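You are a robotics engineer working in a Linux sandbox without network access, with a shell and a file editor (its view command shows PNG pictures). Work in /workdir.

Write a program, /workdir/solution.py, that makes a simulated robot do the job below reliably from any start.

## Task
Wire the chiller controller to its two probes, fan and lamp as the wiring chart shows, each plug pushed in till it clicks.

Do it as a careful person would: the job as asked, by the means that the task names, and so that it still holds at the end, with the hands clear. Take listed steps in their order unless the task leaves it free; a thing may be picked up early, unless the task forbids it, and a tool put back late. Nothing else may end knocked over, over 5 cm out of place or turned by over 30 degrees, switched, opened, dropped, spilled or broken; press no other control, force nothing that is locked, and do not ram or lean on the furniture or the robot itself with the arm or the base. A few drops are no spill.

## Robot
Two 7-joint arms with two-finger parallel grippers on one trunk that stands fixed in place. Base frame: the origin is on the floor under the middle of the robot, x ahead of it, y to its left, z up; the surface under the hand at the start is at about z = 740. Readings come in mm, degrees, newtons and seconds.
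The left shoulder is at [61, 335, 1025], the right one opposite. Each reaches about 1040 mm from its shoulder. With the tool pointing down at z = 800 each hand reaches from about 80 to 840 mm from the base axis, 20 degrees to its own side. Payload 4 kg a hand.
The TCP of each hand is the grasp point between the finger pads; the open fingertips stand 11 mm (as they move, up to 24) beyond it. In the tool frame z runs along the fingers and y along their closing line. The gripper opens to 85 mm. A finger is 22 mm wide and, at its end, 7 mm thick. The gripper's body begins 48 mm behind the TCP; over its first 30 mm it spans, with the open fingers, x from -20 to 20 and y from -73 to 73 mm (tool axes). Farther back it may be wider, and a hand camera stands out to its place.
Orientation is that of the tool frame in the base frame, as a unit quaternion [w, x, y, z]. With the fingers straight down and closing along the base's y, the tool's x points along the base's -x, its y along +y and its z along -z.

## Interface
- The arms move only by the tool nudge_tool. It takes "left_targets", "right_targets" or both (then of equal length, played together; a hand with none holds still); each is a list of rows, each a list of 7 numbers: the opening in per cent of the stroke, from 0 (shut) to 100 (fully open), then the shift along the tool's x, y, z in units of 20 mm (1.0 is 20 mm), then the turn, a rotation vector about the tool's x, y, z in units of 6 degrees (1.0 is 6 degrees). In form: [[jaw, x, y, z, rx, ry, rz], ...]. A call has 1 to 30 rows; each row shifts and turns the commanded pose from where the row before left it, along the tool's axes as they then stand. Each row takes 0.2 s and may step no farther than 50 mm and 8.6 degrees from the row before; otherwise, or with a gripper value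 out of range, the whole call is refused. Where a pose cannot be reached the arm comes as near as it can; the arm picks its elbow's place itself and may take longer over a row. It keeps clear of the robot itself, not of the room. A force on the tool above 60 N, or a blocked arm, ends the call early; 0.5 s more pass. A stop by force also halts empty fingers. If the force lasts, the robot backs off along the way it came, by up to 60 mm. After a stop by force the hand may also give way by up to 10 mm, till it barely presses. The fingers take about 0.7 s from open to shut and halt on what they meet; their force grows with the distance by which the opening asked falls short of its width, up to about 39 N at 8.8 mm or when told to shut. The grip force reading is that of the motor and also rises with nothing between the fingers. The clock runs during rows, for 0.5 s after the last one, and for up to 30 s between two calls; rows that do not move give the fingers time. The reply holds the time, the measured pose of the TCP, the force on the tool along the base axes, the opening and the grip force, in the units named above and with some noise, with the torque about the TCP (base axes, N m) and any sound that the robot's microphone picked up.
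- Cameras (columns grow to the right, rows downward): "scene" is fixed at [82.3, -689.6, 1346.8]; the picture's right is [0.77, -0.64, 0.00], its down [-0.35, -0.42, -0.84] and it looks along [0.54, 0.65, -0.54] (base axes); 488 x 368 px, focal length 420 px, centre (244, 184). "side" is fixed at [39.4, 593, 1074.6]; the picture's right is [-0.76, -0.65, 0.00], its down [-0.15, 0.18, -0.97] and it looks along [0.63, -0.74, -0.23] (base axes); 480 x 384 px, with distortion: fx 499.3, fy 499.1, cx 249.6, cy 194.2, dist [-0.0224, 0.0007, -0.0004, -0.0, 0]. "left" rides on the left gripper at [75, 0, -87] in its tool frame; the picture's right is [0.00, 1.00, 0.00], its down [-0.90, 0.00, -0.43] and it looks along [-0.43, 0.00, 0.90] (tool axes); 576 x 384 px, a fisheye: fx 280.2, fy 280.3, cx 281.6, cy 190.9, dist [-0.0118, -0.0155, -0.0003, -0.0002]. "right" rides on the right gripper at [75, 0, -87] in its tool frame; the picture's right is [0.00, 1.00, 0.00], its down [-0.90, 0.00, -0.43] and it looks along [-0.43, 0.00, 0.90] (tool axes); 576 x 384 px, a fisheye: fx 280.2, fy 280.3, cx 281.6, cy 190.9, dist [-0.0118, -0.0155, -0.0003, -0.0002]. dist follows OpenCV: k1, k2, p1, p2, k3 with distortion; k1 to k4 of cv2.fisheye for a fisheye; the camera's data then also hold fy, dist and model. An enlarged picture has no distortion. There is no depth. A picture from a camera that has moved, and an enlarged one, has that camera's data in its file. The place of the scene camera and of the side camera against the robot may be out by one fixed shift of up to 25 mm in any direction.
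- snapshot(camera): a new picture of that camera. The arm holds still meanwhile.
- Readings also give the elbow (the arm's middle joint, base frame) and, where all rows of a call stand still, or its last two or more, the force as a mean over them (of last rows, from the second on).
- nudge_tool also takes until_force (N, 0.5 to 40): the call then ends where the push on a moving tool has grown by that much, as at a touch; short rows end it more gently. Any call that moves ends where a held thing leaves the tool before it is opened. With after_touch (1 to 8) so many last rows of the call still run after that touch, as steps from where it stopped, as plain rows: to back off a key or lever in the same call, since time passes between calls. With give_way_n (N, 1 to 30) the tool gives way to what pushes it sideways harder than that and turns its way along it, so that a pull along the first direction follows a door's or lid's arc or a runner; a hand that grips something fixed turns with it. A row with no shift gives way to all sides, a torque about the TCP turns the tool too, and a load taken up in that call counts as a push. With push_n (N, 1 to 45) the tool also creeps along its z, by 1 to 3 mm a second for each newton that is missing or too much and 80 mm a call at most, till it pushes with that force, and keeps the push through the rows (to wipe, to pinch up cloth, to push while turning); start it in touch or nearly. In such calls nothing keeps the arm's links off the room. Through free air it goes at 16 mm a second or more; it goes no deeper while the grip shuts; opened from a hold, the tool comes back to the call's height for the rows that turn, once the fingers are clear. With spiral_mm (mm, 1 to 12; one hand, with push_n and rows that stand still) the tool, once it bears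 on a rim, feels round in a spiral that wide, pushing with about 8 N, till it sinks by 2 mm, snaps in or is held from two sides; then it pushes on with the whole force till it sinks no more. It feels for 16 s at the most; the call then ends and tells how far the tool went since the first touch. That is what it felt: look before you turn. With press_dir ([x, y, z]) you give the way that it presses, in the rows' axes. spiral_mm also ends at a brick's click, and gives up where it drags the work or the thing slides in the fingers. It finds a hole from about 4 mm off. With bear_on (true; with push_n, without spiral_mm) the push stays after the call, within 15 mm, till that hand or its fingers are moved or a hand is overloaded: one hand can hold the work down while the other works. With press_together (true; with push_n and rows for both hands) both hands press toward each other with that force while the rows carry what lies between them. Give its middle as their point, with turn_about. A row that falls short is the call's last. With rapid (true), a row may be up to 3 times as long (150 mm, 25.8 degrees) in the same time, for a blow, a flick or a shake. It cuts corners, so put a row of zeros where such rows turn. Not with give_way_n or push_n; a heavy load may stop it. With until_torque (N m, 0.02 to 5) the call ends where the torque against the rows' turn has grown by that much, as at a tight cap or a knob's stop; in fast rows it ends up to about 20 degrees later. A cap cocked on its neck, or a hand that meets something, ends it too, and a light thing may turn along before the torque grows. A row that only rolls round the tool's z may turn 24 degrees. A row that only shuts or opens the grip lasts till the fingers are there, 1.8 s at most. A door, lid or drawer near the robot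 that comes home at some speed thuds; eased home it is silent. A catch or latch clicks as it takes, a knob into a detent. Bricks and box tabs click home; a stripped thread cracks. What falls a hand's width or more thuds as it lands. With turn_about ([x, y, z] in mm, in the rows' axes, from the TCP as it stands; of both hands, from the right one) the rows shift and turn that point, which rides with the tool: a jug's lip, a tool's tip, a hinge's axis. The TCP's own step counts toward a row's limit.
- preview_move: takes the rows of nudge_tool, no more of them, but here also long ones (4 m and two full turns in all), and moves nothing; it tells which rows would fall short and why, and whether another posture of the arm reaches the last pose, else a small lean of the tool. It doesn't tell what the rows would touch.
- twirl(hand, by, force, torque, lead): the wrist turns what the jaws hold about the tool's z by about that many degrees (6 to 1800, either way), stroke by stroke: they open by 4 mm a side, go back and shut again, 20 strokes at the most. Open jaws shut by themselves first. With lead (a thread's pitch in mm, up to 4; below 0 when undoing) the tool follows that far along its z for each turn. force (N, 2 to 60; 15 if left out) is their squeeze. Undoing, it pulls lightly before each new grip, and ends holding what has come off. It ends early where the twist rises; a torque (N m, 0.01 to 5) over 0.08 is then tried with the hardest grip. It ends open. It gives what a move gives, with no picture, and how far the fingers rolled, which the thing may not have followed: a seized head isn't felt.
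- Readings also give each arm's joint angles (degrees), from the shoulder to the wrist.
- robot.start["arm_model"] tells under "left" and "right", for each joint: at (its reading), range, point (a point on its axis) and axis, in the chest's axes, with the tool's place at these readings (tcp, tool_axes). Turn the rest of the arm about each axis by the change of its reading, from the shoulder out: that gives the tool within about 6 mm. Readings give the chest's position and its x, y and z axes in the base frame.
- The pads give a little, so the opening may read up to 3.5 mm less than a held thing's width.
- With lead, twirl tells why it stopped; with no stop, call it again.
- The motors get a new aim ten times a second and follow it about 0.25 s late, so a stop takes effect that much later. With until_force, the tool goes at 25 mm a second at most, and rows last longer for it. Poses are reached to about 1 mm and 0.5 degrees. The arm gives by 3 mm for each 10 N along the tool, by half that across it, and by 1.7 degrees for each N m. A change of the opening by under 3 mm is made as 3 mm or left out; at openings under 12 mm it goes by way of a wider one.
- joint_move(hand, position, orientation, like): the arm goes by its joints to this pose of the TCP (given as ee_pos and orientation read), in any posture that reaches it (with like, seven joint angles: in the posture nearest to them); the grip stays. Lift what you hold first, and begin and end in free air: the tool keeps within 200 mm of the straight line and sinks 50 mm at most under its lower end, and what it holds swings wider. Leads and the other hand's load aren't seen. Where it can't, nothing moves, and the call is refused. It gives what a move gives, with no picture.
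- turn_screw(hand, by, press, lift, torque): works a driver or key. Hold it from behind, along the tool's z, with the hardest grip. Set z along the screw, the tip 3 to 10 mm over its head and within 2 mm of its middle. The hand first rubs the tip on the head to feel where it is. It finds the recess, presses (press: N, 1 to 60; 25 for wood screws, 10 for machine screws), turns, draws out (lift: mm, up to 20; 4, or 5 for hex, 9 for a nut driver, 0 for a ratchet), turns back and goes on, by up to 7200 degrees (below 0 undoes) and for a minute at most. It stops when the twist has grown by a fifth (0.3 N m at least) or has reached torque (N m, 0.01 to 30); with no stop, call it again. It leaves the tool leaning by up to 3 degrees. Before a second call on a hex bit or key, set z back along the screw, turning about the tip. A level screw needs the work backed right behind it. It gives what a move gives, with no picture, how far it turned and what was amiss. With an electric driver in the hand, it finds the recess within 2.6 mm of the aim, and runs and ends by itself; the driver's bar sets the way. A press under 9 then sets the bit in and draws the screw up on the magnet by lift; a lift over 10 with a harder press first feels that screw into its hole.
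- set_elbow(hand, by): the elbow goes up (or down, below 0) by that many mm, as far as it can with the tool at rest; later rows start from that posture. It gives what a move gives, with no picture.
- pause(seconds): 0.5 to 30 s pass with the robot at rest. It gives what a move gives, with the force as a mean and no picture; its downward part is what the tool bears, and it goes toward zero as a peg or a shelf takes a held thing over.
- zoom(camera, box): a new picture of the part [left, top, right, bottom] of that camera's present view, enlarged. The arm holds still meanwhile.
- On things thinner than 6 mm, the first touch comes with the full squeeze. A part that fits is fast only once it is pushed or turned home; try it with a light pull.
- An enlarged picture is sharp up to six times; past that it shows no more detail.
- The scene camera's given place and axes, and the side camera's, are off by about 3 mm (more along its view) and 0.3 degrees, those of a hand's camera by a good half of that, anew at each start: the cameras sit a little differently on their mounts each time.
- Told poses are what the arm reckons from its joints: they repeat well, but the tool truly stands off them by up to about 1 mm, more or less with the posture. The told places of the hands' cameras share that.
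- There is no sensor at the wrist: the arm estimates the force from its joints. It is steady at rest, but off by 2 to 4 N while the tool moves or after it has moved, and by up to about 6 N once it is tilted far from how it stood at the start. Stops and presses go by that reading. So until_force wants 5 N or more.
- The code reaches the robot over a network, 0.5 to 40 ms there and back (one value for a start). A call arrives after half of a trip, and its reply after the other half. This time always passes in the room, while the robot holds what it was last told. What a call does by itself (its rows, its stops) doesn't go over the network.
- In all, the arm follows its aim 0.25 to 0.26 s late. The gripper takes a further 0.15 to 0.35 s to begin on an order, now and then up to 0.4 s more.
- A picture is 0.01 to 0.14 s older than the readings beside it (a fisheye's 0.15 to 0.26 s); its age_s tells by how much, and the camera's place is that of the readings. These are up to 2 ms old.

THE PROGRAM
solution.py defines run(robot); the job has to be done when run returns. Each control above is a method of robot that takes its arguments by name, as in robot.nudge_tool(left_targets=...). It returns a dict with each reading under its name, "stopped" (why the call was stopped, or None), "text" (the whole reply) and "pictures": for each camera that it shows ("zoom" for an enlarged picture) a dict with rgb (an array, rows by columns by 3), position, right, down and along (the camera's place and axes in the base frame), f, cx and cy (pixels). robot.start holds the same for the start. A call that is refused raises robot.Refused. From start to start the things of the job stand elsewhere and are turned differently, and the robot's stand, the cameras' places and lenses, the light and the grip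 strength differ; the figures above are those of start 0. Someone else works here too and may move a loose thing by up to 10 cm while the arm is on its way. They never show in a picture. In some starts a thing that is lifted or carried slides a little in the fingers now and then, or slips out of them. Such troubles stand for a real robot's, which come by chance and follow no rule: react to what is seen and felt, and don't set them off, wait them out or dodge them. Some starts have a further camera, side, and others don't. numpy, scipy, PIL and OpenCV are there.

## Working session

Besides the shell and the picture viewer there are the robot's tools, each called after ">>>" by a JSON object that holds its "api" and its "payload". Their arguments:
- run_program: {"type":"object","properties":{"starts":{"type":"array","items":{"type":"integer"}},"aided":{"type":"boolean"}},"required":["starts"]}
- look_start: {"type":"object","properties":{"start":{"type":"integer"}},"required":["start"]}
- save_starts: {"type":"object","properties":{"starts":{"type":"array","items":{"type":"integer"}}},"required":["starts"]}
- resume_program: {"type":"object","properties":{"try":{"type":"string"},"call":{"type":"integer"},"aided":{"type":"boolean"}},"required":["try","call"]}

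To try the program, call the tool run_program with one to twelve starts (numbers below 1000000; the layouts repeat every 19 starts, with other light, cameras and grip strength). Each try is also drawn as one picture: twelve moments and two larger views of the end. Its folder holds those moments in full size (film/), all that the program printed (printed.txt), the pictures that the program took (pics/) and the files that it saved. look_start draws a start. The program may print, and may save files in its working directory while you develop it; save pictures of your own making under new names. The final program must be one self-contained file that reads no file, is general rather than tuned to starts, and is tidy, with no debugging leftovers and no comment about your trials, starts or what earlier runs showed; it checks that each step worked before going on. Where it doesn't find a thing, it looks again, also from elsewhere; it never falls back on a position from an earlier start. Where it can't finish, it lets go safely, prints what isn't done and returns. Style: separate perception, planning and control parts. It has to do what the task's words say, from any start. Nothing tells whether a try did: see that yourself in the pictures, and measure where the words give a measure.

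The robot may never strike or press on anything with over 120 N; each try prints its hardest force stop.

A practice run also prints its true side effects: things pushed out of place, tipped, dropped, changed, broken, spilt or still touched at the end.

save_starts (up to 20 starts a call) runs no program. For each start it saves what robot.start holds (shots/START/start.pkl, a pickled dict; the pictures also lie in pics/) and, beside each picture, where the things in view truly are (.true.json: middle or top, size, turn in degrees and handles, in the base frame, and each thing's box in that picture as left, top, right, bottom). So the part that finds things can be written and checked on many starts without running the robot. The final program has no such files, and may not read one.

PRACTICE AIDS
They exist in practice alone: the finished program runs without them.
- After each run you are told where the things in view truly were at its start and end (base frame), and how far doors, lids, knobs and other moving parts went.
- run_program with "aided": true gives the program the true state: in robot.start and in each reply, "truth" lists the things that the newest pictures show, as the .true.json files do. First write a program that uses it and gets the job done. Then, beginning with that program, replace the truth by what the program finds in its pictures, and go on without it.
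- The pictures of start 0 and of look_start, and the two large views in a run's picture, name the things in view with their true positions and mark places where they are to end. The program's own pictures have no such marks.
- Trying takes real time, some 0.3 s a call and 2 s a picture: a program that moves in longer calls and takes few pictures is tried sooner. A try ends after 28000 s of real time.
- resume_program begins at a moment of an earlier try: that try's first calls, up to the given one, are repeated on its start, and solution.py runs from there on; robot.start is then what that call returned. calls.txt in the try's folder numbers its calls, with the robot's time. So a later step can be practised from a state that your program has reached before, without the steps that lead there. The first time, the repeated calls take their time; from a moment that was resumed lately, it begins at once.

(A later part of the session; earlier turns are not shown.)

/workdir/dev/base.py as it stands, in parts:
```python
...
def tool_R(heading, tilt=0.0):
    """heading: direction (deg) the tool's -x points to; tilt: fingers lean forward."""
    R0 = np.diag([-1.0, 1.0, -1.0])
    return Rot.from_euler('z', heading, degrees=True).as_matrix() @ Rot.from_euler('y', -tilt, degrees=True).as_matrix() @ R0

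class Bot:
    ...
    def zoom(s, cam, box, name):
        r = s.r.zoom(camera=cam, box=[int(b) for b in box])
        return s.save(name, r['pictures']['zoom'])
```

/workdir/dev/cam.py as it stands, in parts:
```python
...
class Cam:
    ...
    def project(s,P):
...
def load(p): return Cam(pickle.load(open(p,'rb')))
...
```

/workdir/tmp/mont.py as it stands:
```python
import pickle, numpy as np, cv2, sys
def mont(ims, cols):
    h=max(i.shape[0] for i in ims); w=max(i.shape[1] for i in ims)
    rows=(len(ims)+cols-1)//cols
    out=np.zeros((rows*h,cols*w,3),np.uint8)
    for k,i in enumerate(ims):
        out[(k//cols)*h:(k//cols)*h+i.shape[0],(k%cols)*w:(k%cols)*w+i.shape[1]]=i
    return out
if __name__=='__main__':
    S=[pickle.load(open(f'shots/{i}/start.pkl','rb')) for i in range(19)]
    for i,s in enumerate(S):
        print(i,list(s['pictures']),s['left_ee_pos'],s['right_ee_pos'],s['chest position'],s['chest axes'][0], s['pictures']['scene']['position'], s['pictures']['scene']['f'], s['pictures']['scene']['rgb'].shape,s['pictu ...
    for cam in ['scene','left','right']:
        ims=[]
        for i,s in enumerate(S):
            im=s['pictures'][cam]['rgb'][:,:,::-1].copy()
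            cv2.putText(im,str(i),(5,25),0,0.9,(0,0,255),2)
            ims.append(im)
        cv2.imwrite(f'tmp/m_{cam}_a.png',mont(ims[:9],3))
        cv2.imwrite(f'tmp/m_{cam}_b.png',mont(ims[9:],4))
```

```bash
cd /workdir; grep -v "move err" runs/003_start0/printed.txt | cut -c1-260; cat > tmp/pk.py <<'E'
import sys; sys.path.insert(0,'tmp')
from mont import mont
import cv2,pickle
d=sys.argv[1].rstrip('/')+'/'; cols=int(sys.argv[2]); sc=float(sys.argv[3])
ims=[]
for n in sys.argv[4:]:
    im=pickle.load(open(d+n+'.pkl','rb'))['rgb'][:,:,::-1]
    im=cv2.resize(im,None,fx=sc,fy=sc,interpolation=cv2.INTER_AREA); cv2.putText(im,n,(5,20),0,0.6,(0,255,255),2); ims.append(im)
cv2.imwrite('tmp/v.png',mont(ims,cols))
E
python3 tmp/pk.py runs/003_start0 4 0.75 a1 b1 c1 d1 e1 f1 h1 h3 h10 i1 g1 j1
```

```text
   t 5.6 [538.5, 74.9, 798.3] [0.089, -0.675, 0.728, 0.084] F [-0.9, 0.0, 2.0] T [0.07, -0.04, 0.09] w 22.3 0.0 None []
   t 6.4 [538.6, 75.1, 798.1] [0.088, -0.675, 0.728, 0.083] F [-0.9, 0.2, 1.6] T [0.02, -0.08, 0.05] w 22.1 0.1 None []
   t 7.1 [538.7, 75.0, 798.3] [0.088, -0.675, 0.728, 0.083] F [-0.9, 0.2, 1.5] T [0.04, -0.06, 0.05] w 22.1 0.0 None []
   t 7.8 [538.8, 73.6, 798.3] [0.088, -0.678, 0.725, 0.083] F [-1.3, 0.6, 1.3] T [-0.03, -0.06, 0.03] w 22.3 0.0 None []
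   t 8.6 [539.5, 74.3, 798.7] [0.092, -0.679, 0.724, 0.084] F [-1.7, 0.4, 0.7] T [-0.12, -0.08, -0.09] w 22.3 0.0 None []
   t 9.3 [539.2, 74.1, 798.4] [0.088, -0.675, 0.728, 0.083] F [-1.5, 0.1, 0.0] T [0.0, -0.14, -0.01] w 22.3 0.0 None []
   t 10.5 [537.7, 74.0, 769.2] [0.088, -0.678, 0.724, 0.085] F [-1.0, -0.3, 3.8] T [0.06, -0.02, 0.24] w 22.3 0.2 None []
   t 11.9 [537.6, 73.6, 769.3] [0.086, -0.678, 0.725, 0.085] F [-1.5, -0.4, 3.9] T [0.14, 0.06, 0.11] w 13.9 38.7 None []
   t 13.1 [539.9, 74.7, 802.4] [0.091, -0.679, 0.724, 0.081] F [-2.1, 0.4, -0.3] T [-0.07, -0.34, 0.02] w 13.9 39.4 None []
pin in tool [-4.61697204e+01 -8.10097961e-15  3.36009441e+01]
   t 15.9 [581.4, 21.8, 796.4] [0.125, 0.004, 0.992, -0.001] F [-0.6, 0.4, 0.0] T [0.0, -0.02, 0.03] w 13.9 38.6 None []
   t 17.1 [606.1, 22.3, 796.4] [0.121, 0.0, 0.993, 0.003] F [-1.9, 0.2, -1.3] T [-0.06, -0.25, 0.01] w 13.9 38.7 None []
[{'name': 'red plug', 'centre': [625.0, 22.0, 775.0], 'size': [14.0, 14.0, 68.0], 'yaw': 67.0, 'tilt': 90, 'foot_top_z': [768.0, 782.0]}, {'name': 'red plug', 'centre': [626.0, -408.0, 747.0], 'size': [14.0, 14.0, 68.0], 'yaw': 176.0, 'tilt': 90, 'foot_top_z':
   t 18.1 [609.8, 21.6, 796.2] [0.118, -0.001, 0.993, 0.0] F [-2.3, 0.3, -0.4] T [-0.02, -0.27, 0.02] w 13.9 38.9 None []
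   t 18.8 [610.7, 22.3, 796.6] [0.125, 0.0, 0.992, 0.001] F [-1.6, 0.6, -0.5] T [-0.03, -0.25, 0.04] w 13.9 38.7 None []
   t 19.6 [613.8, 21.1, 797.5] [0.122, -0.001, 0.993, -0.002] F [-3.1, 1.2, 0.1] T [0.0, -0.31, -0.12] w 13.9 38.7 None []
   t 20.3 [613.7, 21.3, 797.4] [0.124, 0.0, 0.992, -0.004] F [-5.4, 0.2, 1.9] T [-0.03, -0.33, -0.17] w 13.9 38.9 None []
   t 21.1 [617.3, 21.6, 796.9] [0.124, 0.003, 0.992, 0.003] F [-4.0, -0.8, 2.5] T [-0.19, -0.32, -0.05] w 13.9 38.3 None []
   t 21.8 [619.2, 21.5, 797.4] [0.121, 0.001, 0.993, 0.002] F [-4.5, -1.1, 2.2] T [-0.08, -0.4, -0.08] w 13.9 38.8 None []
   t 22.6 [620.7, 21.6, 796.7] [0.122, -0.002, 0.993, -0.004] F [-4.6, -1.8, 1.9] T [-0.01, -0.46, 0.0] w 13.9 38.7 None []
   t 23.3 [621.9, 22.0, 797.0] [0.121, 0.0, 0.993, -0.003] F [-7.6, -1.7, 3.6] T [0.0, -0.43, 0.13] w 13.9 38.6 None []
   t 24.0 [622.9, 21.7, 796.6] [0.122, 0.001, 0.993, 0.005] F [-11.4, -0.8, 5.9] T [0.12, -0.31, 0.0] w 13.9 38.6 None []
   t 24.8 [625.3, 21.6, 796.2] [0.118, -0.001, 0.993, 0.001] F [-14.9, -0.3, 6.8] T [0.01, -0.4, 0.14] w 13.9 39.2 None []
   t 25.5 [625.9, 21.6, 796.1] [0.116, 0.001, 0.993, 0.001] F [-20.3, 0.9, 9.2] T [-0.01, -0.11, 0.09] w 13.9 38.9 None []
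   t 26.3 [626.6, 21.7, 796.1] [0.115, 0.002, 0.993, -0.001] F [-26.1, 1.7, 10.5] T [0.02, 0.31, 0.02] w 13.9 38.6 None []
   t 27.0 [626.6, 21.7, 796.1] [0.116, 0.002, 0.993, 0.0] F [-37.4, 3.8, 13.8] T [0.05, 0.35, 0.08] w 13.9 38.3 None []
```

View /workdir/tmp/v.png

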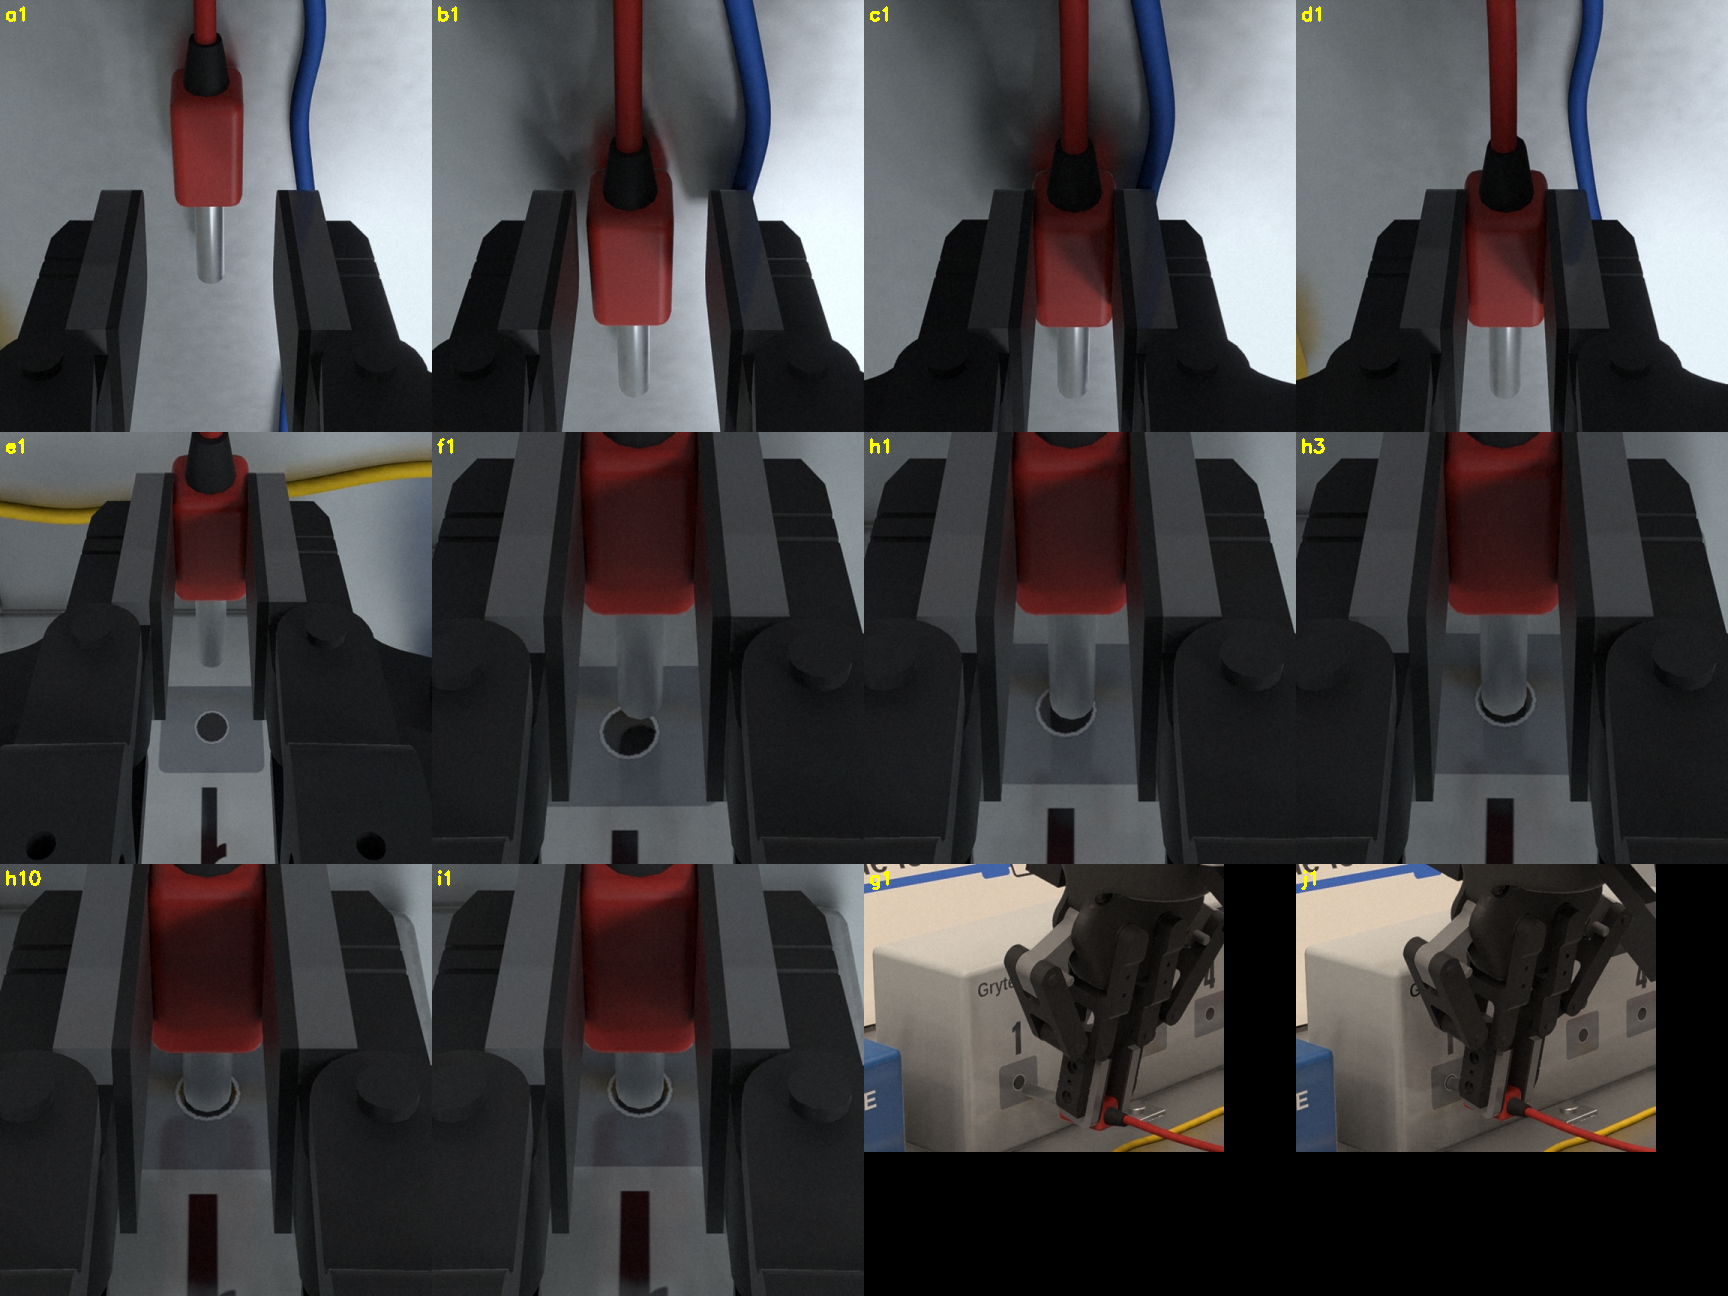

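```bash
cd /workdir; tail -25 runs/003_start0/calls.txt | tr '\n' ';'; cat > dev/show.py <<'E'

def show(r, h='left'):
    extra = [l for l in r['text'].split('\n') if not l.startswith(('left_', 'right_', 'chest', 't:', 'left joints', 'right joints'))]
    print('   t', r['t'], r[h+'_ee_pos'], r[h+'_orientation'], 'F', r[h+'_ft_force'], 'T', r[h+'_wrist_torque'], 'w', r[h+'_grip_width'], r[h+'_finger_force'], r['stopped'], extra)
E
cat dev/base.py dev/show.py > solution.py; cat >> solution.py <<'E'

def run(robot):
    b = Bot(robot)
    h = 'left'; tilt = 14
    R = tool_R(0, tilt)
    def step(d, rot=(0, 0, 0), **kw):
        b.last = robot.nudge_tool(left_targets=[[0, *(R.T @ np.array(d, float) / 20).tolist(), *(R.T @ np.array(rot, float) / 6).tolist()]], **kw); print(d, rot, end=''); show(b.last)
    step((0, 0, 1)); step((0, 0, 1)); step((0, 0, 1)); step((1.5, 0, 0)); step((1.5, 0, 0)); step((1.5, 0, 0))
    b.zoom(h, (234, 220, 330, 316), 'a')
    b.zoom('side', (150, 190, 250, 270), 'b')
    step((-8, 0, 0)); step((-3, 0, 0)); step((-3, 0, 0)); step((-3, 0, 0)); step((-3, 0, 0)); step((-3, 0, 0)); step((-3, 0, 0))
    b.zoom(h, (234, 220, 330, 316), 'c')
E
```

```text
19 15.9 s snapshot;20 16.0 s zoom;21 17.1 s nudge_tool;22 17.2 s snapshot;23 17.2 s zoom;24 17.3 s snapshot;25 17.3 s zoom;26 18.1 s nudge_tool;27 18.8 s nudge_tool;28 18.8 s zoom;29 19.6 s nudge_tool;30 20.3 s nudge_tool;31 20.3 s zoom;32 21.1 s nudge_tool;33 21.8 s nudge_tool;34 22.6 s nudge_tool;35 23.3 s nudge_tool;36 24.0 s nudge_tool;37 24.8 s nudge_tool;38 25.5 s nudge_tool;39 25.5 s zoom;40 26.3 s nudge_tool;41 27.0 s nudge_tool;42 27.0 s zoom;43 27.1 s zoom;
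```

>>> {"api": "resume_program", "payload": {"try": "003_start0", "call": 41, "aided": true}}

```text
start 0: the program ran to its end; ended at 37 s after 16 calls; force stops 0; side effects: ctl red lead a is still touched; picture: runs/004_start0/film.png
truly, at the start (base frame, mm): green lead middle [472.0, -188.0, 743.0]; green plug middle [431.0, 66.0, 747.0], turned -89.0 degrees; green plug middle [514.0, -441.0, 747.0], turned -89.0 degrees; blue lead middle [520.0, 6.0, 743.0]; blue plug middle [528.0, 263.0, 747.0], turned -111.0 degrees; blue plug middle [510.0, -251.0, 747.0], turned -87.0 degrees; red lead middle [566.0, -161.0, 743.0]; red plug middle [540.0, 93.0, 747.0], turned -86.0 degrees; red plug middle [626.0, -411.0, 747.0], turned -99.0 degrees; yellow lead middle [608.0, -82.0, 743.0]; yellow plug middle [611.0, 175.0, 747.0], turned -89.0 degrees; yellow plug middle [580.0, -336.0, 747.0], turned -96.0 degrees
truly, at the end (base frame, mm): green lead middle [472.0, -188.0, 743.0]; green plug middle [431.0, 66.0, 747.0], turned -89.0 degrees; green plug middle [514.0, -441.0, 747.0], turned -89.0 degrees; blue lead middle [521.0, 5.0, 743.0]; blue plug middle [528.0, 262.0, 747.0], turned -125.0 degrees; blue plug middle [510.0, -252.0, 747.0], turned -86.0 degrees; red lead middle [573.0, -161.0, 749.0]; red plug middle [644.0, 22.0, 776.0], turned -56.0 degrees; red plug middle [626.0, -408.0, 747.0], turned -176.0 degrees; yellow lead middle [608.0, -82.0, 743.0]; yellow plug middle [611.0, 175.0, 747.0], turned -88.0 degrees; yellow plug middle [580.0, -336.0, 747.0], turned -98.0 degrees; valve body middle [543.0, -609.0, 768.0], turned -90.0 degrees; wiring chart middle [950.0, -132.0, 873.0], turned -98.0 degrees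; valve ball middle [618.0, -570.0, 766.0], turned 90.0 degrees; valve ball middle [668.0, -570.0, 766.0], turned 90.0 degrees
(0, 0, 1) (0, 0, 0)   t 27.7 [626.5, 21.7, 796.3] [0.116, 0.002, 0.993, 0.001] F [-37.0, 3.5, 12.3] T [0.02, 0.3, 0.14] w 13.9 38.8 None []
(0, 0, 1) (0, 0, 0)   t 28.4 [626.5, 21.7, 796.3] [0.116, 0.002, 0.993, 0.001] F [-36.6, 3.0, 10.9] T [0.04, 0.27, 0.1] w 13.9 38.9 None []
(0, 0, 1) (0, 0, 0)   t 29.2 [626.5, 21.7, 796.3] [0.116, 0.002, 0.993, 0.001] F [-36.1, 2.7, 9.5] T [0.03, 0.24, 0.11] w 13.9 38.8 None []
(1.5, 0, 0) (0, 0, 0)   t 29.9 [626.6, 21.6, 796.3] [0.115, 0.002, 0.993, 0.001] F [-37.5, 3.4, 9.8] T [0.08, 0.15, 0.18] w 13.9 39.3 None []
(1.5, 0, 0) (0, 0, 0)   t 30.6 [641.8, 21.6, 796.0] [0.127, 0.001, 0.992, -0.003] F [-15.0, -1.6, 3.1] T [0.07, 0.0, -0.06] w 13.9 39.3 None ['heard: snap']
(1.5, 0, 0) (0, 0, 0)   t 31.4 [642.2, 21.6, 796.0] [0.126, 0.001, 0.992, -0.002] F [-18.2, -1.3, 3.6] T [0.09, -0.09, -0.11] w 13.9 39.0 None []
(-8, 0, 0) (0, 0, 0)   t 32.2 [642.1, 21.8, 796.0] [0.13, 0.001, 0.991, -0.005] F [-1.5, -5.6, -1.1] T [0.01, -0.06, -0.16] w 13.9 38.9 None []
(-3, 0, 0) (0, 0, 0)   t 33.0 [642.0, 21.8, 796.0] [0.133, 0.002, 0.991, -0.006] F [3.1, -6.2, -2.4] T [-0.02, -0.11, -0.18] w 13.9 38.6 None []
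(-3, 0, 0) (0, 0, 0)   t 33.7 [641.8, 21.9, 796.0] [0.137, 0.001, 0.991, -0.007] F [7.4, -6.8, -3.9] T [-0.02, -0.21, -0.22] w 13.9 39.1 None []
(-3, 0, 0) (0, 0, 0)   t 34.4 [641.7, 22.0, 796.0] [0.139, 0.001, 0.99, -0.008] F [12.1, -8.3, -5.5] T [-0.11, -0.22, -0.22] w 13.9 38.5 None []
(-3, 0, 0) (0, 0, 0)   t 35.2 [638.0, 22.1, 796.3] [0.141, 0.001, 0.99, -0.008] F [9.1, -5.6, -3.3] T [-0.11, -0.19, -0.2] w 13.9 38.8 None []
(-3, 0, 0) (0, 0, 0)   t 35.9 [634.6, 22.2, 796.3] [0.141, 0.001, 0.99, -0.008] F [11.2, -6.9, -3.4] T [-0.08, -0.02, -0.3] w 13.9 38.9 None []
(-3, 0, 0) (0, 0, 0)   t 36.6 [627.0, 22.2, 796.6] [0.14, 0.001, 0.99, -0.005] F [2.5, -4.4, 0.7] T [0.18, -0.02, -0.22] w 13.9 38.7 None []
```

```bash
cd /workdir; cat dev/base.py dev/show.py > solution.py; cat >> solution.py <<'E'

def run(robot):
    b = Bot(robot)
    h = 'left'; tilt = 14
    R = tool_R(0, tilt)
    def step(d, rot=(0, 0, 0), n=1, **kw):
        b.last = robot.nudge_tool(left_targets=[[0, *(R.T @ np.array(d, float) / 20 / n).tolist(), *(R.T @ np.array(rot, float) / 6 / n).tolist()]] * n, **kw); print(d, kw, end=''); show(b.last)
    for dy, dz in [(1, 0), (2, 0), (-1.5, 0), (0, 1.5), (0, -1.5), (0, 2.5), (0, -2.5)]:
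        print('offset', dy, dz)
        step((0, dy, dz))
        step((14, 0, 0), n=7)
        step((-14, 0, 0), n=3)
        step((0, -dy, -dz))
    b.zoom(h, (234, 220, 330, 316), 'a')
    print('spiral')
    step((3, 2.5, 2))
    t = time.time()
    step((0, 0, 0), n=2, push_n=15, spiral_mm=5, press_dir=(R.T @ np.array([1., 0, 0])).tolist())
    print(b.last['text'], time.time() - t, b.last.keys())
    b.zoom(h, (234, 220, 330, 316), 'b')
    step((0, 0, 0), n=1)
    step((0, 0, 0), n=10, push_n=45, press_dir=(R.T @ np.array([1., 0, 0])).tolist())
    print(b.last['text'], b.last.keys())
    step((0, 0, 0), n=1)
    b.zoom(h, (234, 220, 330, 316), 'c')
E
```

```text
(no output)
```

>>> {"api": "resume_program", "payload": {"try": "003_start0", "call": 21, "aided": true}}

```text
start 0: the program ran to its end; ended at 59 s after 36 calls; force stops 0; side effects: ctl red lead a is still touched; picture: runs/005_start0/film.png
truly, at the start (base frame, mm): green lead middle [472.0, -188.0, 743.0]; green plug middle [431.0, 66.0, 747.0], turned -89.0 degrees; green plug middle [514.0, -441.0, 747.0], turned -89.0 degrees; blue lead middle [520.0, 6.0, 743.0]; blue plug middle [528.0, 263.0, 747.0], turned -111.0 degrees; blue plug middle [510.0, -251.0, 747.0], turned -87.0 degrees; red lead middle [566.0, -161.0, 743.0]; red plug middle [540.0, 93.0, 747.0], turned -86.0 degrees; red plug middle [626.0, -411.0, 747.0], turned -99.0 degrees; yellow lead middle [608.0, -82.0, 743.0]; yellow plug middle [611.0, 175.0, 747.0], turned -89.0 degrees; yellow plug middle [580.0, -336.0, 747.0], turned -96.0 degrees
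truly, at the end (base frame, mm): green lead middle [472.0, -188.0, 743.0]; green plug middle [431.0, 66.0, 747.0], turned -89.0 degrees; green plug middle [514.0, -441.0, 747.0], turned -89.0 degrees; blue lead middle [521.0, 5.0, 743.0]; blue plug middle [528.0, 262.0, 747.0], turned -125.0 degrees; blue plug middle [510.0, -252.0, 747.0], turned -86.0 degrees; red lead middle [578.0, -161.0, 749.0]; red plug middle [659.0, 22.0, 776.0], turned 87.0 degrees; red plug middle [626.0, -408.0, 747.0], turned -179.0 degrees; yellow lead middle [608.0, -82.0, 743.0]; yellow plug middle [611.0, 175.0, 747.0], turned -88.0 degrees; yellow plug middle [580.0, -336.0, 747.0], turned -98.0 degrees; wiring chart middle [950.0, -132.0, 873.0], turned -98.0 degrees; valve body middle [543.0, -609.0, 768.0], turned -90.0 degrees; valve ball middle [618.0, -570.0, 766.0], turned 90.0 degrees; valve ball middle [668.0, -570.0, 766.0], turned 90.0 degrees
 sank and bears again, or is held from two sides; the commanded pose is now the measured one 10.946219682693481 dict_keys(['stopped', 'text', 't', 'left_ee_pos', 'left_orientation', 'left_ft_force', 'left_mean force', 'left_wrist_torque', 'left_grip_width', 'left_finger_force', 'left_joint angles', 'left_elbow', 'right_ee_pos', 'right_orientation', 'right_ft_force', 'right_mean force', 'right_wrist_torque', 'right_grip_width', 'right_finger_force', 'right_joint angles', 'right_elbow', "left joints allow a turn about the tool's z of", 'the left tool went since the first touch', 'chest position', 'chest axes', 'heard', 'stopped in row 2 (left hand)', 'truth', 'pictures'])
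(0, 0, 0) {}   t 56.1 [640.7, 21.7, 798.6] [0.102, 0.0, 0.995, -0.004] F [-2.0, 0.2, -0.2] T [-0.22, -0.17, -0.11] w 13.9 39.0 None []
(0, 0, 0) {'push_n': 45, 'press_dir': [-0.9702957262759965, 0.0, 0.2419218955996677]}   t 58.6 [644.7, 21.2, 797.7] [0.067, 0.003, 0.998, 0.008] F [-40.4, 3.1, 12.5] T [-0.13, 0.61, 0.23] w 13.9 39.4 None []
t: 58.6
left_ee_pos: [644.7, 21.2, 797.7]
left_orientation: [0.067, 0.003, 0.998, 0.008]
left_ft_force: [-40.4, 3.1, 12.5]
left_mean force: [-32.18, 5.01, 9.94]
left_wrist_torque: [-0.13, 0.61, 0.23]
left_grip_width: 13.9
left_finger_force: 39.4
left_joint angles: [18.7, 60.0, -26.5, 61.0, 32.4, 59.6, 132.7]
left_elbow: [406.2, 218.9, 1238.2]
right_ee_pos: [398.2, -400.0, 1000.1]
right_orientation: [0.001, 0.0, 1.0, 0.0]
right_ft_force: [-0.1, -0.3, -0.5]
right_mean force: [-0.13, -0.28, -0.43]
right_wrist_torque: [-0.02, -0.07, 0.05]
right_grip_width: 85.2
right_finger_force: 0.1
right_joint angles: [-69.2, 31.8, -86.0, 104.9, 32.9, 75.2, 154.6]
right_elbow: [125.9, -536.0, 1386.0]
left joints allow a turn about the tool's z of: [50.0, -350.0]
chest position: [-1.1, -0.1, 1024.7]
chest axes: [[1.0, 0.0, 0.0012], [0.0, 1.0, 0.0], [-0.0012, 0.0, 1.0]] dict_keys(['stopped', 'text', 't', 'left_ee_pos', 'left_orientation', 'left_ft_force', 'left_mean force', 'left_wrist_torque', 'left_grip_width', 'left_finger_force', 'left_joint angles', 'left_elbow', 'right_ee_pos', 'right_orientation', 'right_ft_force', 'right_mean force', 'right_wrist_torque', 'right_grip_width', 'right_finger_force', 'right_joint angles', 'right_elbow', "left joints allow a turn about the tool's z of", 'chest position', 'chest axes', 'truth', 'pictures'])
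(0, 0, 0) {}   t 59.4 [644.7, 21.1, 797.6] [0.067, 0.003, 0.998, 0.008] F [-40.4, 3.0, 12.3] T [-0.1, 0.6, 0.24] w 13.9 38.4 None []
```

```bash
cd /workdir; grep -v "^left_\|^right_\|^chest" runs/005_start0/printed.txt | cut -c1-420 | head -48; python3 tmp/pk.py runs/005_start0 3 0.75 a b c
```

```text
offset 1 0
(0, 1, 0) {}   t 17.9 [606.7, 23.3, 796.3] [0.122, 0.0, 0.993, 0.003] F [-1.8, -0.3, -1.6] T [0.13, -0.43, 0.0] w 13.9 38.8 None []
(14, 0, 0) {}   t 19.8 [620.9, 21.8, 797.6] [0.124, 0.001, 0.992, 0.002] F [-3.1, -0.8, -0.3] T [-0.11, -0.39, -0.18] w 13.9 38.9 None []
(-14, 0, 0) {}   t 20.9 [606.8, 22.7, 796.7] [0.122, 0.0, 0.993, 0.004] F [-0.3, 1.7, -1.9] T [-0.08, 0.17, -0.06] w 13.9 38.7 None []
(0, -1, 0) {}   t 21.7 [606.0, 21.5, 796.3] [0.122, 0.001, 0.993, 0.003] F [-0.1, 1.5, -2.0] T [0.03, 0.19, -0.02] w 13.9 39.0 None []
offset 2 0
(0, 2, 0) {}   t 22.4 [606.6, 24.0, 796.2] [0.122, 0.001, 0.993, 0.003] F [-0.4, 0.3, -2.4] T [0.09, -0.06, -0.04] w 13.9 38.7 None []
(14, 0, 0) {}   t 24.3 [620.5, 22.1, 797.5] [0.123, 0.002, 0.992, 0.002] F [-2.0, -2.3, -0.4] T [-0.07, -0.18, -0.11] w 13.9 39.3 None []
(-14, 0, 0) {}   t 25.5 [607.1, 23.8, 796.1] [0.122, 0.0, 0.993, 0.003] F [0.8, 1.9, 0.0] T [-0.03, 0.22, -0.04] w 13.9 38.7 None []
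(0, -2, 0) {}   t 26.2 [606.5, 21.5, 795.8] [0.122, 0.0, 0.993, 0.003] F [0.0, 2.0, 0.1] T [-0.09, 0.12, -0.12] w 13.9 38.5 None []
offset -1.5 0
(0, -1.5, 0) {}   t 26.9 [606.8, 19.9, 796.9] [0.122, 0.0, 0.993, 0.003] F [-0.2, 1.9, -0.3] T [-0.13, -0.07, -0.13] w 13.9 38.6 None []
(14, 0, 0) {}   t 28.9 [620.6, 21.1, 797.0] [0.124, -0.002, 0.992, 0.004] F [-3.0, 3.0, 2.0] T [0.02, -0.26, 0.12] w 13.9 39.0 None []
(-14, 0, 0) {}   t 30.0 [606.1, 20.0, 795.4] [0.122, 0.001, 0.993, 0.003] F [0.3, -0.4, -1.6] T [0.21, 0.07, 0.17] w 13.9 38.5 None []
(0, 1.5, 0) {}   t 30.7 [606.3, 21.8, 795.8] [0.122, 0.0, 0.993, 0.003] F [0.0, -0.7, -1.3] T [0.27, -0.12, 0.15] w 13.9 38.6 None []
offset 0 1.5
(0, 0, 1.5) {}   t 31.4 [606.4, 21.5, 798.1] [0.122, 0.0, 0.993, 0.003] F [-0.6, -0.6, -1.6] T [0.25, -0.14, 0.1] w 13.9 38.7 None []
(14, 0, 0) {}   t 33.4 [620.7, 21.3, 797.1] [0.121, 0.001, 0.993, 0.003] F [-2.8, -2.1, -0.2] T [0.25, -0.22, -0.09] w 13.9 38.7 None []
(-14, 0, 0) {}   t 34.5 [606.1, 21.7, 797.6] [0.122, 0.001, 0.993, 0.003] F [-0.9, 0.4, -0.1] T [0.02, 0.05, 0.02] w 13.9 38.7 None []
(0, 0, -1.5) {}   t 35.2 [606.3, 21.7, 796.0] [0.122, 0.001, 0.993, 0.003] F [-1.3, 0.4, 0.0] T [0.09, 0.02, 0.03] w 13.9 38.9 None []
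offset 0 -1.5
(0, 0, -1.5) {}   t 36.0 [606.1, 21.8, 794.7] [0.122, 0.001, 0.993, 0.003] F [-1.7, 0.6, 1.1] T [-0.02, -0.07, 0.05] w 13.9 39.0 None []
(14, 0, 0) {}   t 37.9 [611.8, 21.5, 794.9] [0.117, -0.001, 0.993, 0.006] F [-17.9, 2.6, 6.3] T [0.19, -0.32, 0.0] w 13.9 39.1 None []
(-14, 0, 0) {}   t 39.0 [606.4, 22.3, 794.4] [0.12, 0.0, 0.993, 0.003] F [-1.0, 0.1, 0.0] T [0.13, -0.15, 0.04] w 13.9 39.0 None []
(0, 0, 1.5) {}   t 39.8 [606.3, 22.2, 795.0] [0.12, -0.001, 0.993, 0.003] F [-1.1, 0.4, 0.2] T [0.07, -0.1, 0.05] w 13.9 38.3 None []
offset 0 2.5
(0, 0, 2.5) {}   t 40.5 [606.3, 22.2, 797.6] [0.12, -0.001, 0.993, 0.003] F [-2.0, 0.3, -0.5] T [0.05, -0.21, -0.06] w 13.9 38.5 None []
(14, 0, 0) {}   t 42.4 [620.3, 21.4, 797.3] [0.119, 0.0, 0.993, 0.003] F [-3.6, -0.5, -0.8] T [0.04, -0.45, 0.02] w 13.9 39.0 None []
(-14, 0, 0) {}   t 43.6 [605.9, 22.0, 797.8] [0.12, 0.0, 0.993, 0.003] F [-2.7, 0.5, -0.8] T [0.17, -0.53, 0.03] w 13.9 38.1 None []
(0, 0, -2.5) {}   t 44.3 [606.0, 21.7, 794.5] [0.12, -0.001, 0.993, 0.004] F [-2.6, 1.2, 0.2] T [-0.1, -0.34, 0.2] w 13.9 38.9 None []
offset 0 -2.5
(0, 0, -2.5) {}   t 45.0 [606.1, 21.5, 792.3] [0.12, -0.001, 0.993, 0.004] F [-2.4, 0.4, 1.1] T [0.11, -0.33, 0.23] w 13.9 38.6 None []
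(14, 0, 0) {}   t 47.0 [611.5, 20.6, 791.4] [0.113, 0.0, 0.994, 0.004] F [-17.3, 3.6, 3.1] T [-0.2, -0.3, 0.09] w 13.9 39.3 None []
(-14, 0, 0) {}   t 48.1 [605.9, 22.4, 792.4] [0.12, 0.0, 0.993, 0.004] F [-1.3, 0.8, -0.9] T [0.01, -0.13, 0.11] w 13.9 38.3 None []
(0, 0, 2.5) {}   t 48.8 [605.4, 21.7, 794.7] [0.12, -0.001, 0.993, 0.003] F [-1.3, 0.5, -0.7] T [0.0, -0.13, 0.02] w 13.9 39.0 None []
spiral
(3, 2.5, 2) {}   t 49.6 [608.6, 23.9, 797.1] [0.12, -0.001, 0.993, 0.003] F [-2.0, -0.6, -1.0] T [0.0, -0.16, 0.0] w 13.9 38.5 None []
(0, 0, 0) {'push_n': 15, 'spiral_mm': 5, 'press_dir': [-0.9702957262759965, 0.0, 0.2419218955996677]}   t 55.3 [640.7, 21.7, 798.6] [0.102, 0.0, 0.995, -0.005] F [-2.2, -0.1, -0.1] T [-0.21, -0.16, -0.09] w 13.9 38.5 stopped in row 2 (left hand): it sank and bears again, or is held from two sides; the commanded pose is now the measured one ['the left tool went since the first touch: [11.6, 0.0, 1.1]', 'heard: snap', 
t: 55.3
left joints allow a turn about the tool's z of: [60.0, -360.0]
the left tool went since the first touch: [11.6, 0.0, 1.1]
heard: snap
stopped in row 2 (left hand): it sank and bears again, or is held from two sides; the commanded pose is now the measured one 10.946219682693481 dict_keys(['stopped', 'text', 't', 'left_ee_pos', 'left_orientation', 'left_ft_force', 'left_mean force', 'left_wrist_torque', 'left_grip_width', 'left_finger_force', 'left_joint angles', 'left_elbow', 'right_ee_pos', 'right_orientation', 'right_ft_force', 'right_mean force',
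(0, 0, 0) {}   t 56.1 [640.7, 21.7, 798.6] [0.102, 0.0, 0.995, -0.004] F [-2.0, 0.2, -0.2] T [-0.22, -0.17, -0.11] w 13.9 39.0 None []
(0, 0, 0) {'push_n': 45, 'press_dir': [-0.9702957262759965, 0.0, 0.2419218955996677]}   t 58.6 [644.7, 21.2, 797.7] [0.067, 0.003, 0.998, 0.008] F [-40.4, 3.1, 12.5] T [-0.13, 0.61, 0.23] w 13.9 39.4 None []
t: 58.6
left joints allow a turn about the tool's z of: [50.0, -350.0]
(0, 0, 0) {}   t 59.4 [644.7, 21.1, 797.6] [0.067, 0.003, 0.998, 0.008] F [-40.4, 3.0, 12.3] T [-0.1, 0.6, 0.24] w 13.9 38.4 None []
```

View /workdir/tmp/v.png

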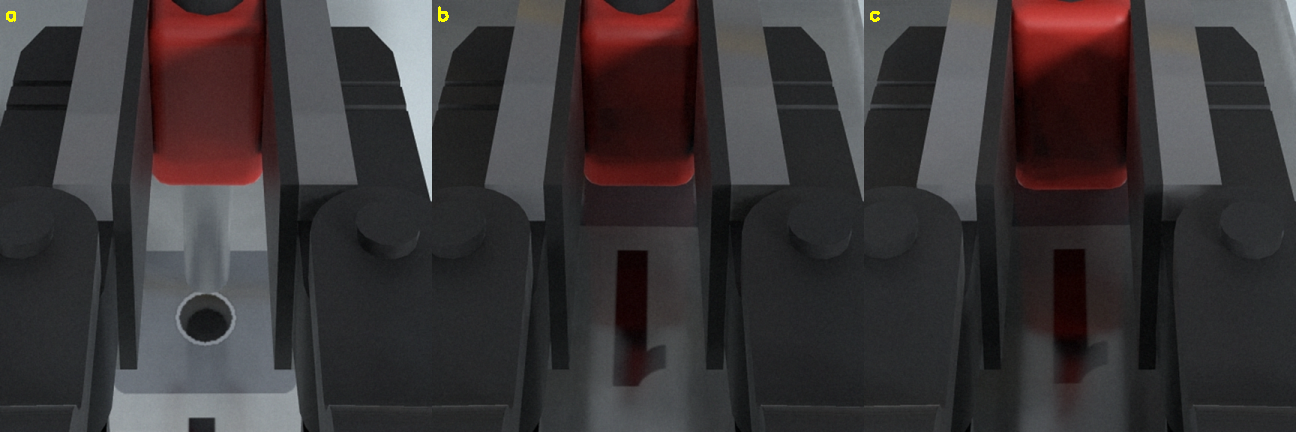

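>>> {"api": "save_starts", "payload": {"starts": [19,20,21,22,23,24,25,26,27,28,29,30,31,32,33,34,35,36,37]}}

```text
shots/19: start.pkl, pics/000_scene.true.json, pics/000_right.true.json, pics/000_left.true.json, pics/000_side.true.json
shots/20: start.pkl, pics/000_scene.true.json, pics/000_right.true.json, pics/000_left.true.json, pics/000_side.true.json
shots/21: start.pkl, pics/000_scene.true.json, pics/000_right.true.json, pics/000_left.true.json, pics/000_side.true.json
shots/22: start.pkl, pics/000_scene.true.json, pics/000_right.true.json, pics/000_left.true.json, pics/000_side.true.json
shots/23: start.pkl, pics/000_scene.true.json, pics/000_right.true.json, pics/000_left.true.json, pics/000_side.true.json
shots/24: start.pkl, pics/000_scene.true.json, pics/000_right.true.json, pics/000_left.true.json, pics/000_side.true.json
shots/25: start.pkl, pics/000_scene.true.json, pics/000_right.true.json, pics/000_left.true.json, pics/000_side.true.json
shots/26: start.pkl, pics/000_scene.true.json, pics/000_right.true.json, pics/000_left.true.json, pics/000_side.true.json
shots/27: start.pkl, pics/000_scene.true.json, pics/000_right.true.json, pics/000_left.true.json, pics/000_side.true.json
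shots/28: start.pkl, pics/000_scene.true.json, pics/000_right.true.json, pics/000_left.true.json, pics/000_side.true.json
shots/29: start.pkl, pics/000_scene.true.json, pics/000_right.true.json, pics/000_left.true.json, pics/000_side.true.json
shots/30: start.pkl, pics/000_scene.true.json, pics/000_right.true.json, pics/000_left.true.json, pics/000_side.true.json
shots/31: start.pkl, pics/000_scene.true.json, pics/000_right.true.json, pics/000_left.true.json, pics/000_side.true.json
shots/32: start.pkl, pics/000_scene.true.json, pics/000_right.true.json, pics/000_left.true.json, pics/000_side.true.json
shots/33: start.pkl, pics/000_scene.true.json, pics/000_right.true.json, pics/000_left.true.json, pics/000_side.true.json
shots/34: start.pkl, pics/000_scene.true.json, pics/000_right.true.json, pics/000_left.true.json, pics/000_side.true.json
shots/35: start.pkl, pics/000_scene.true.json, pics/000_right.true.json, pics/000_left.true.json, pics/000_side.true.json
shots/36: start.pkl, pics/000_scene.true.json, pics/000_right.true.json, pics/000_left.true.json, pics/000_side.true.json
shots/37: start.pkl, pics/000_scene.true.json, pics/000_right.true.json, pics/000_left.true.json, pics/000_side.true.json
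```

```bash
cd /workdir
python3 - <<'E'
import sys; sys.path.insert(0,'dev'); sys.path.insert(0,'tmp')
from cam import *
import json,glob
res={}
for i in range(38):
    s=pickle.load(open(f'shots/{i}/start.pkl','rb'))
    if i>=19 and i<25: print(i,list(s['pictures']),s['left_ee_pos'],s['pictures']['left']['f'],s['pictures']['left']['rgb'].shape,s['pictures']['left'].get('model'),s['pictures']['left']['cx'])
    for h in ['left','right']:
        c=Cam(s['pictures'][h]); T=json.load(open(f'shots/{i}/pics/000_{h}.true.json'))['things']
        im=c.rgb.astype(float); roi=im[60:230,150:430].reshape(-1,3); w=np.median(roi/(roi.mean(1,keepdims=True)+1),0)
        res.setdefault('wb',[]).append(w)
        for t in T:
            if 'plug' not in t['name']: continue
            p=np.array(t['centre']); sg=1 if any(u['name']==t['name'] and u['centre'][1]<p[1] for u in T) else -1
            if sum(u['name']==t['name'] for u in T)<2: continue
            uv=c.project(p+[0,-10*sg,4])
            if abs(uv[0]-282)>170 or not 5<uv[1]<225: continue
            col=im[int(uv[1])-1:int(uv[1])+2,int(uv[0])-1:int(uv[0])+2].reshape(-1,3).mean(0)/w
            hsv=cv2.cvtColor((col/255).astype(np.float32)[None,None],cv2.COLOR_RGB2HSV)[0,0]
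            res.setdefault(t['name'],[]).append([(hsv[0]+30)%360-30,hsv[1],hsv[2]])
np.set_printoptions(precision=2,suppress=True)
for k,v in res.items():
    print(k,len(v)); print(np.percentile(np.array(v),[0,5,50,95,100],axis=0).T)
E
```

```text
19 ['scene', 'right', 'left', 'side'] [448.0, 102.9, 1041.1] 280.2 (384, 576, 3) fisheye 281.6
20 ['scene', 'right', 'left', 'side'] [443.7, 313.9, 1054.0] 280.2 (384, 576, 3) fisheye 281.6
21 ['scene', 'right', 'left', 'side'] [492.8, 228.4, 1026.8] 280.2 (384, 576, 3) fisheye 281.6
22 ['scene', 'right', 'left', 'side'] [473.2, 269.2, 1073.0] 280.2 (384, 576, 3) fisheye 281.6
23 ['scene', 'right', 'left', 'side'] [541.4, 49.5, 1068.5] 280.2 (384, 576, 3) fisheye 281.6
24 ['scene', 'right', 'left', 'side'] [447.1, 110.2, 1033.8] 280.2 (384, 576, 3) fisheye 281.6
wb 76
[[0.92 0.95 0.99 1.02 1.05]
 [0.97 0.98 0.99 1.   1.01]
 [0.95 0.97 1.01 1.04 1.07]]
green plug 75
[[131.6  133.16 135.08 136.1  136.64]
 [  0.33   0.34   0.47   0.56   0.59]
 [  0.48   0.52   0.66   0.75   0.93]]
blue plug 72
[[218.75 220.25 221.15 223.61 225.32]
 [  0.36   0.45   0.6    0.67   0.71]
 [  0.57   0.66   0.75   0.86   0.94]]
red plug 87
[[-0.86  1.19  2.18  2.75  3.02]
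 [ 0.33  0.54  0.68  0.71  0.71]
 [ 0.56  0.63  0.72  0.83  0.97]]
yellow plug 75
[[41.   45.4  46.83 48.18 52.84]
 [ 0.12  0.67  0.77  0.82  0.83]
 [ 0.73  0.76  0.88  0.99  1.09]]
```

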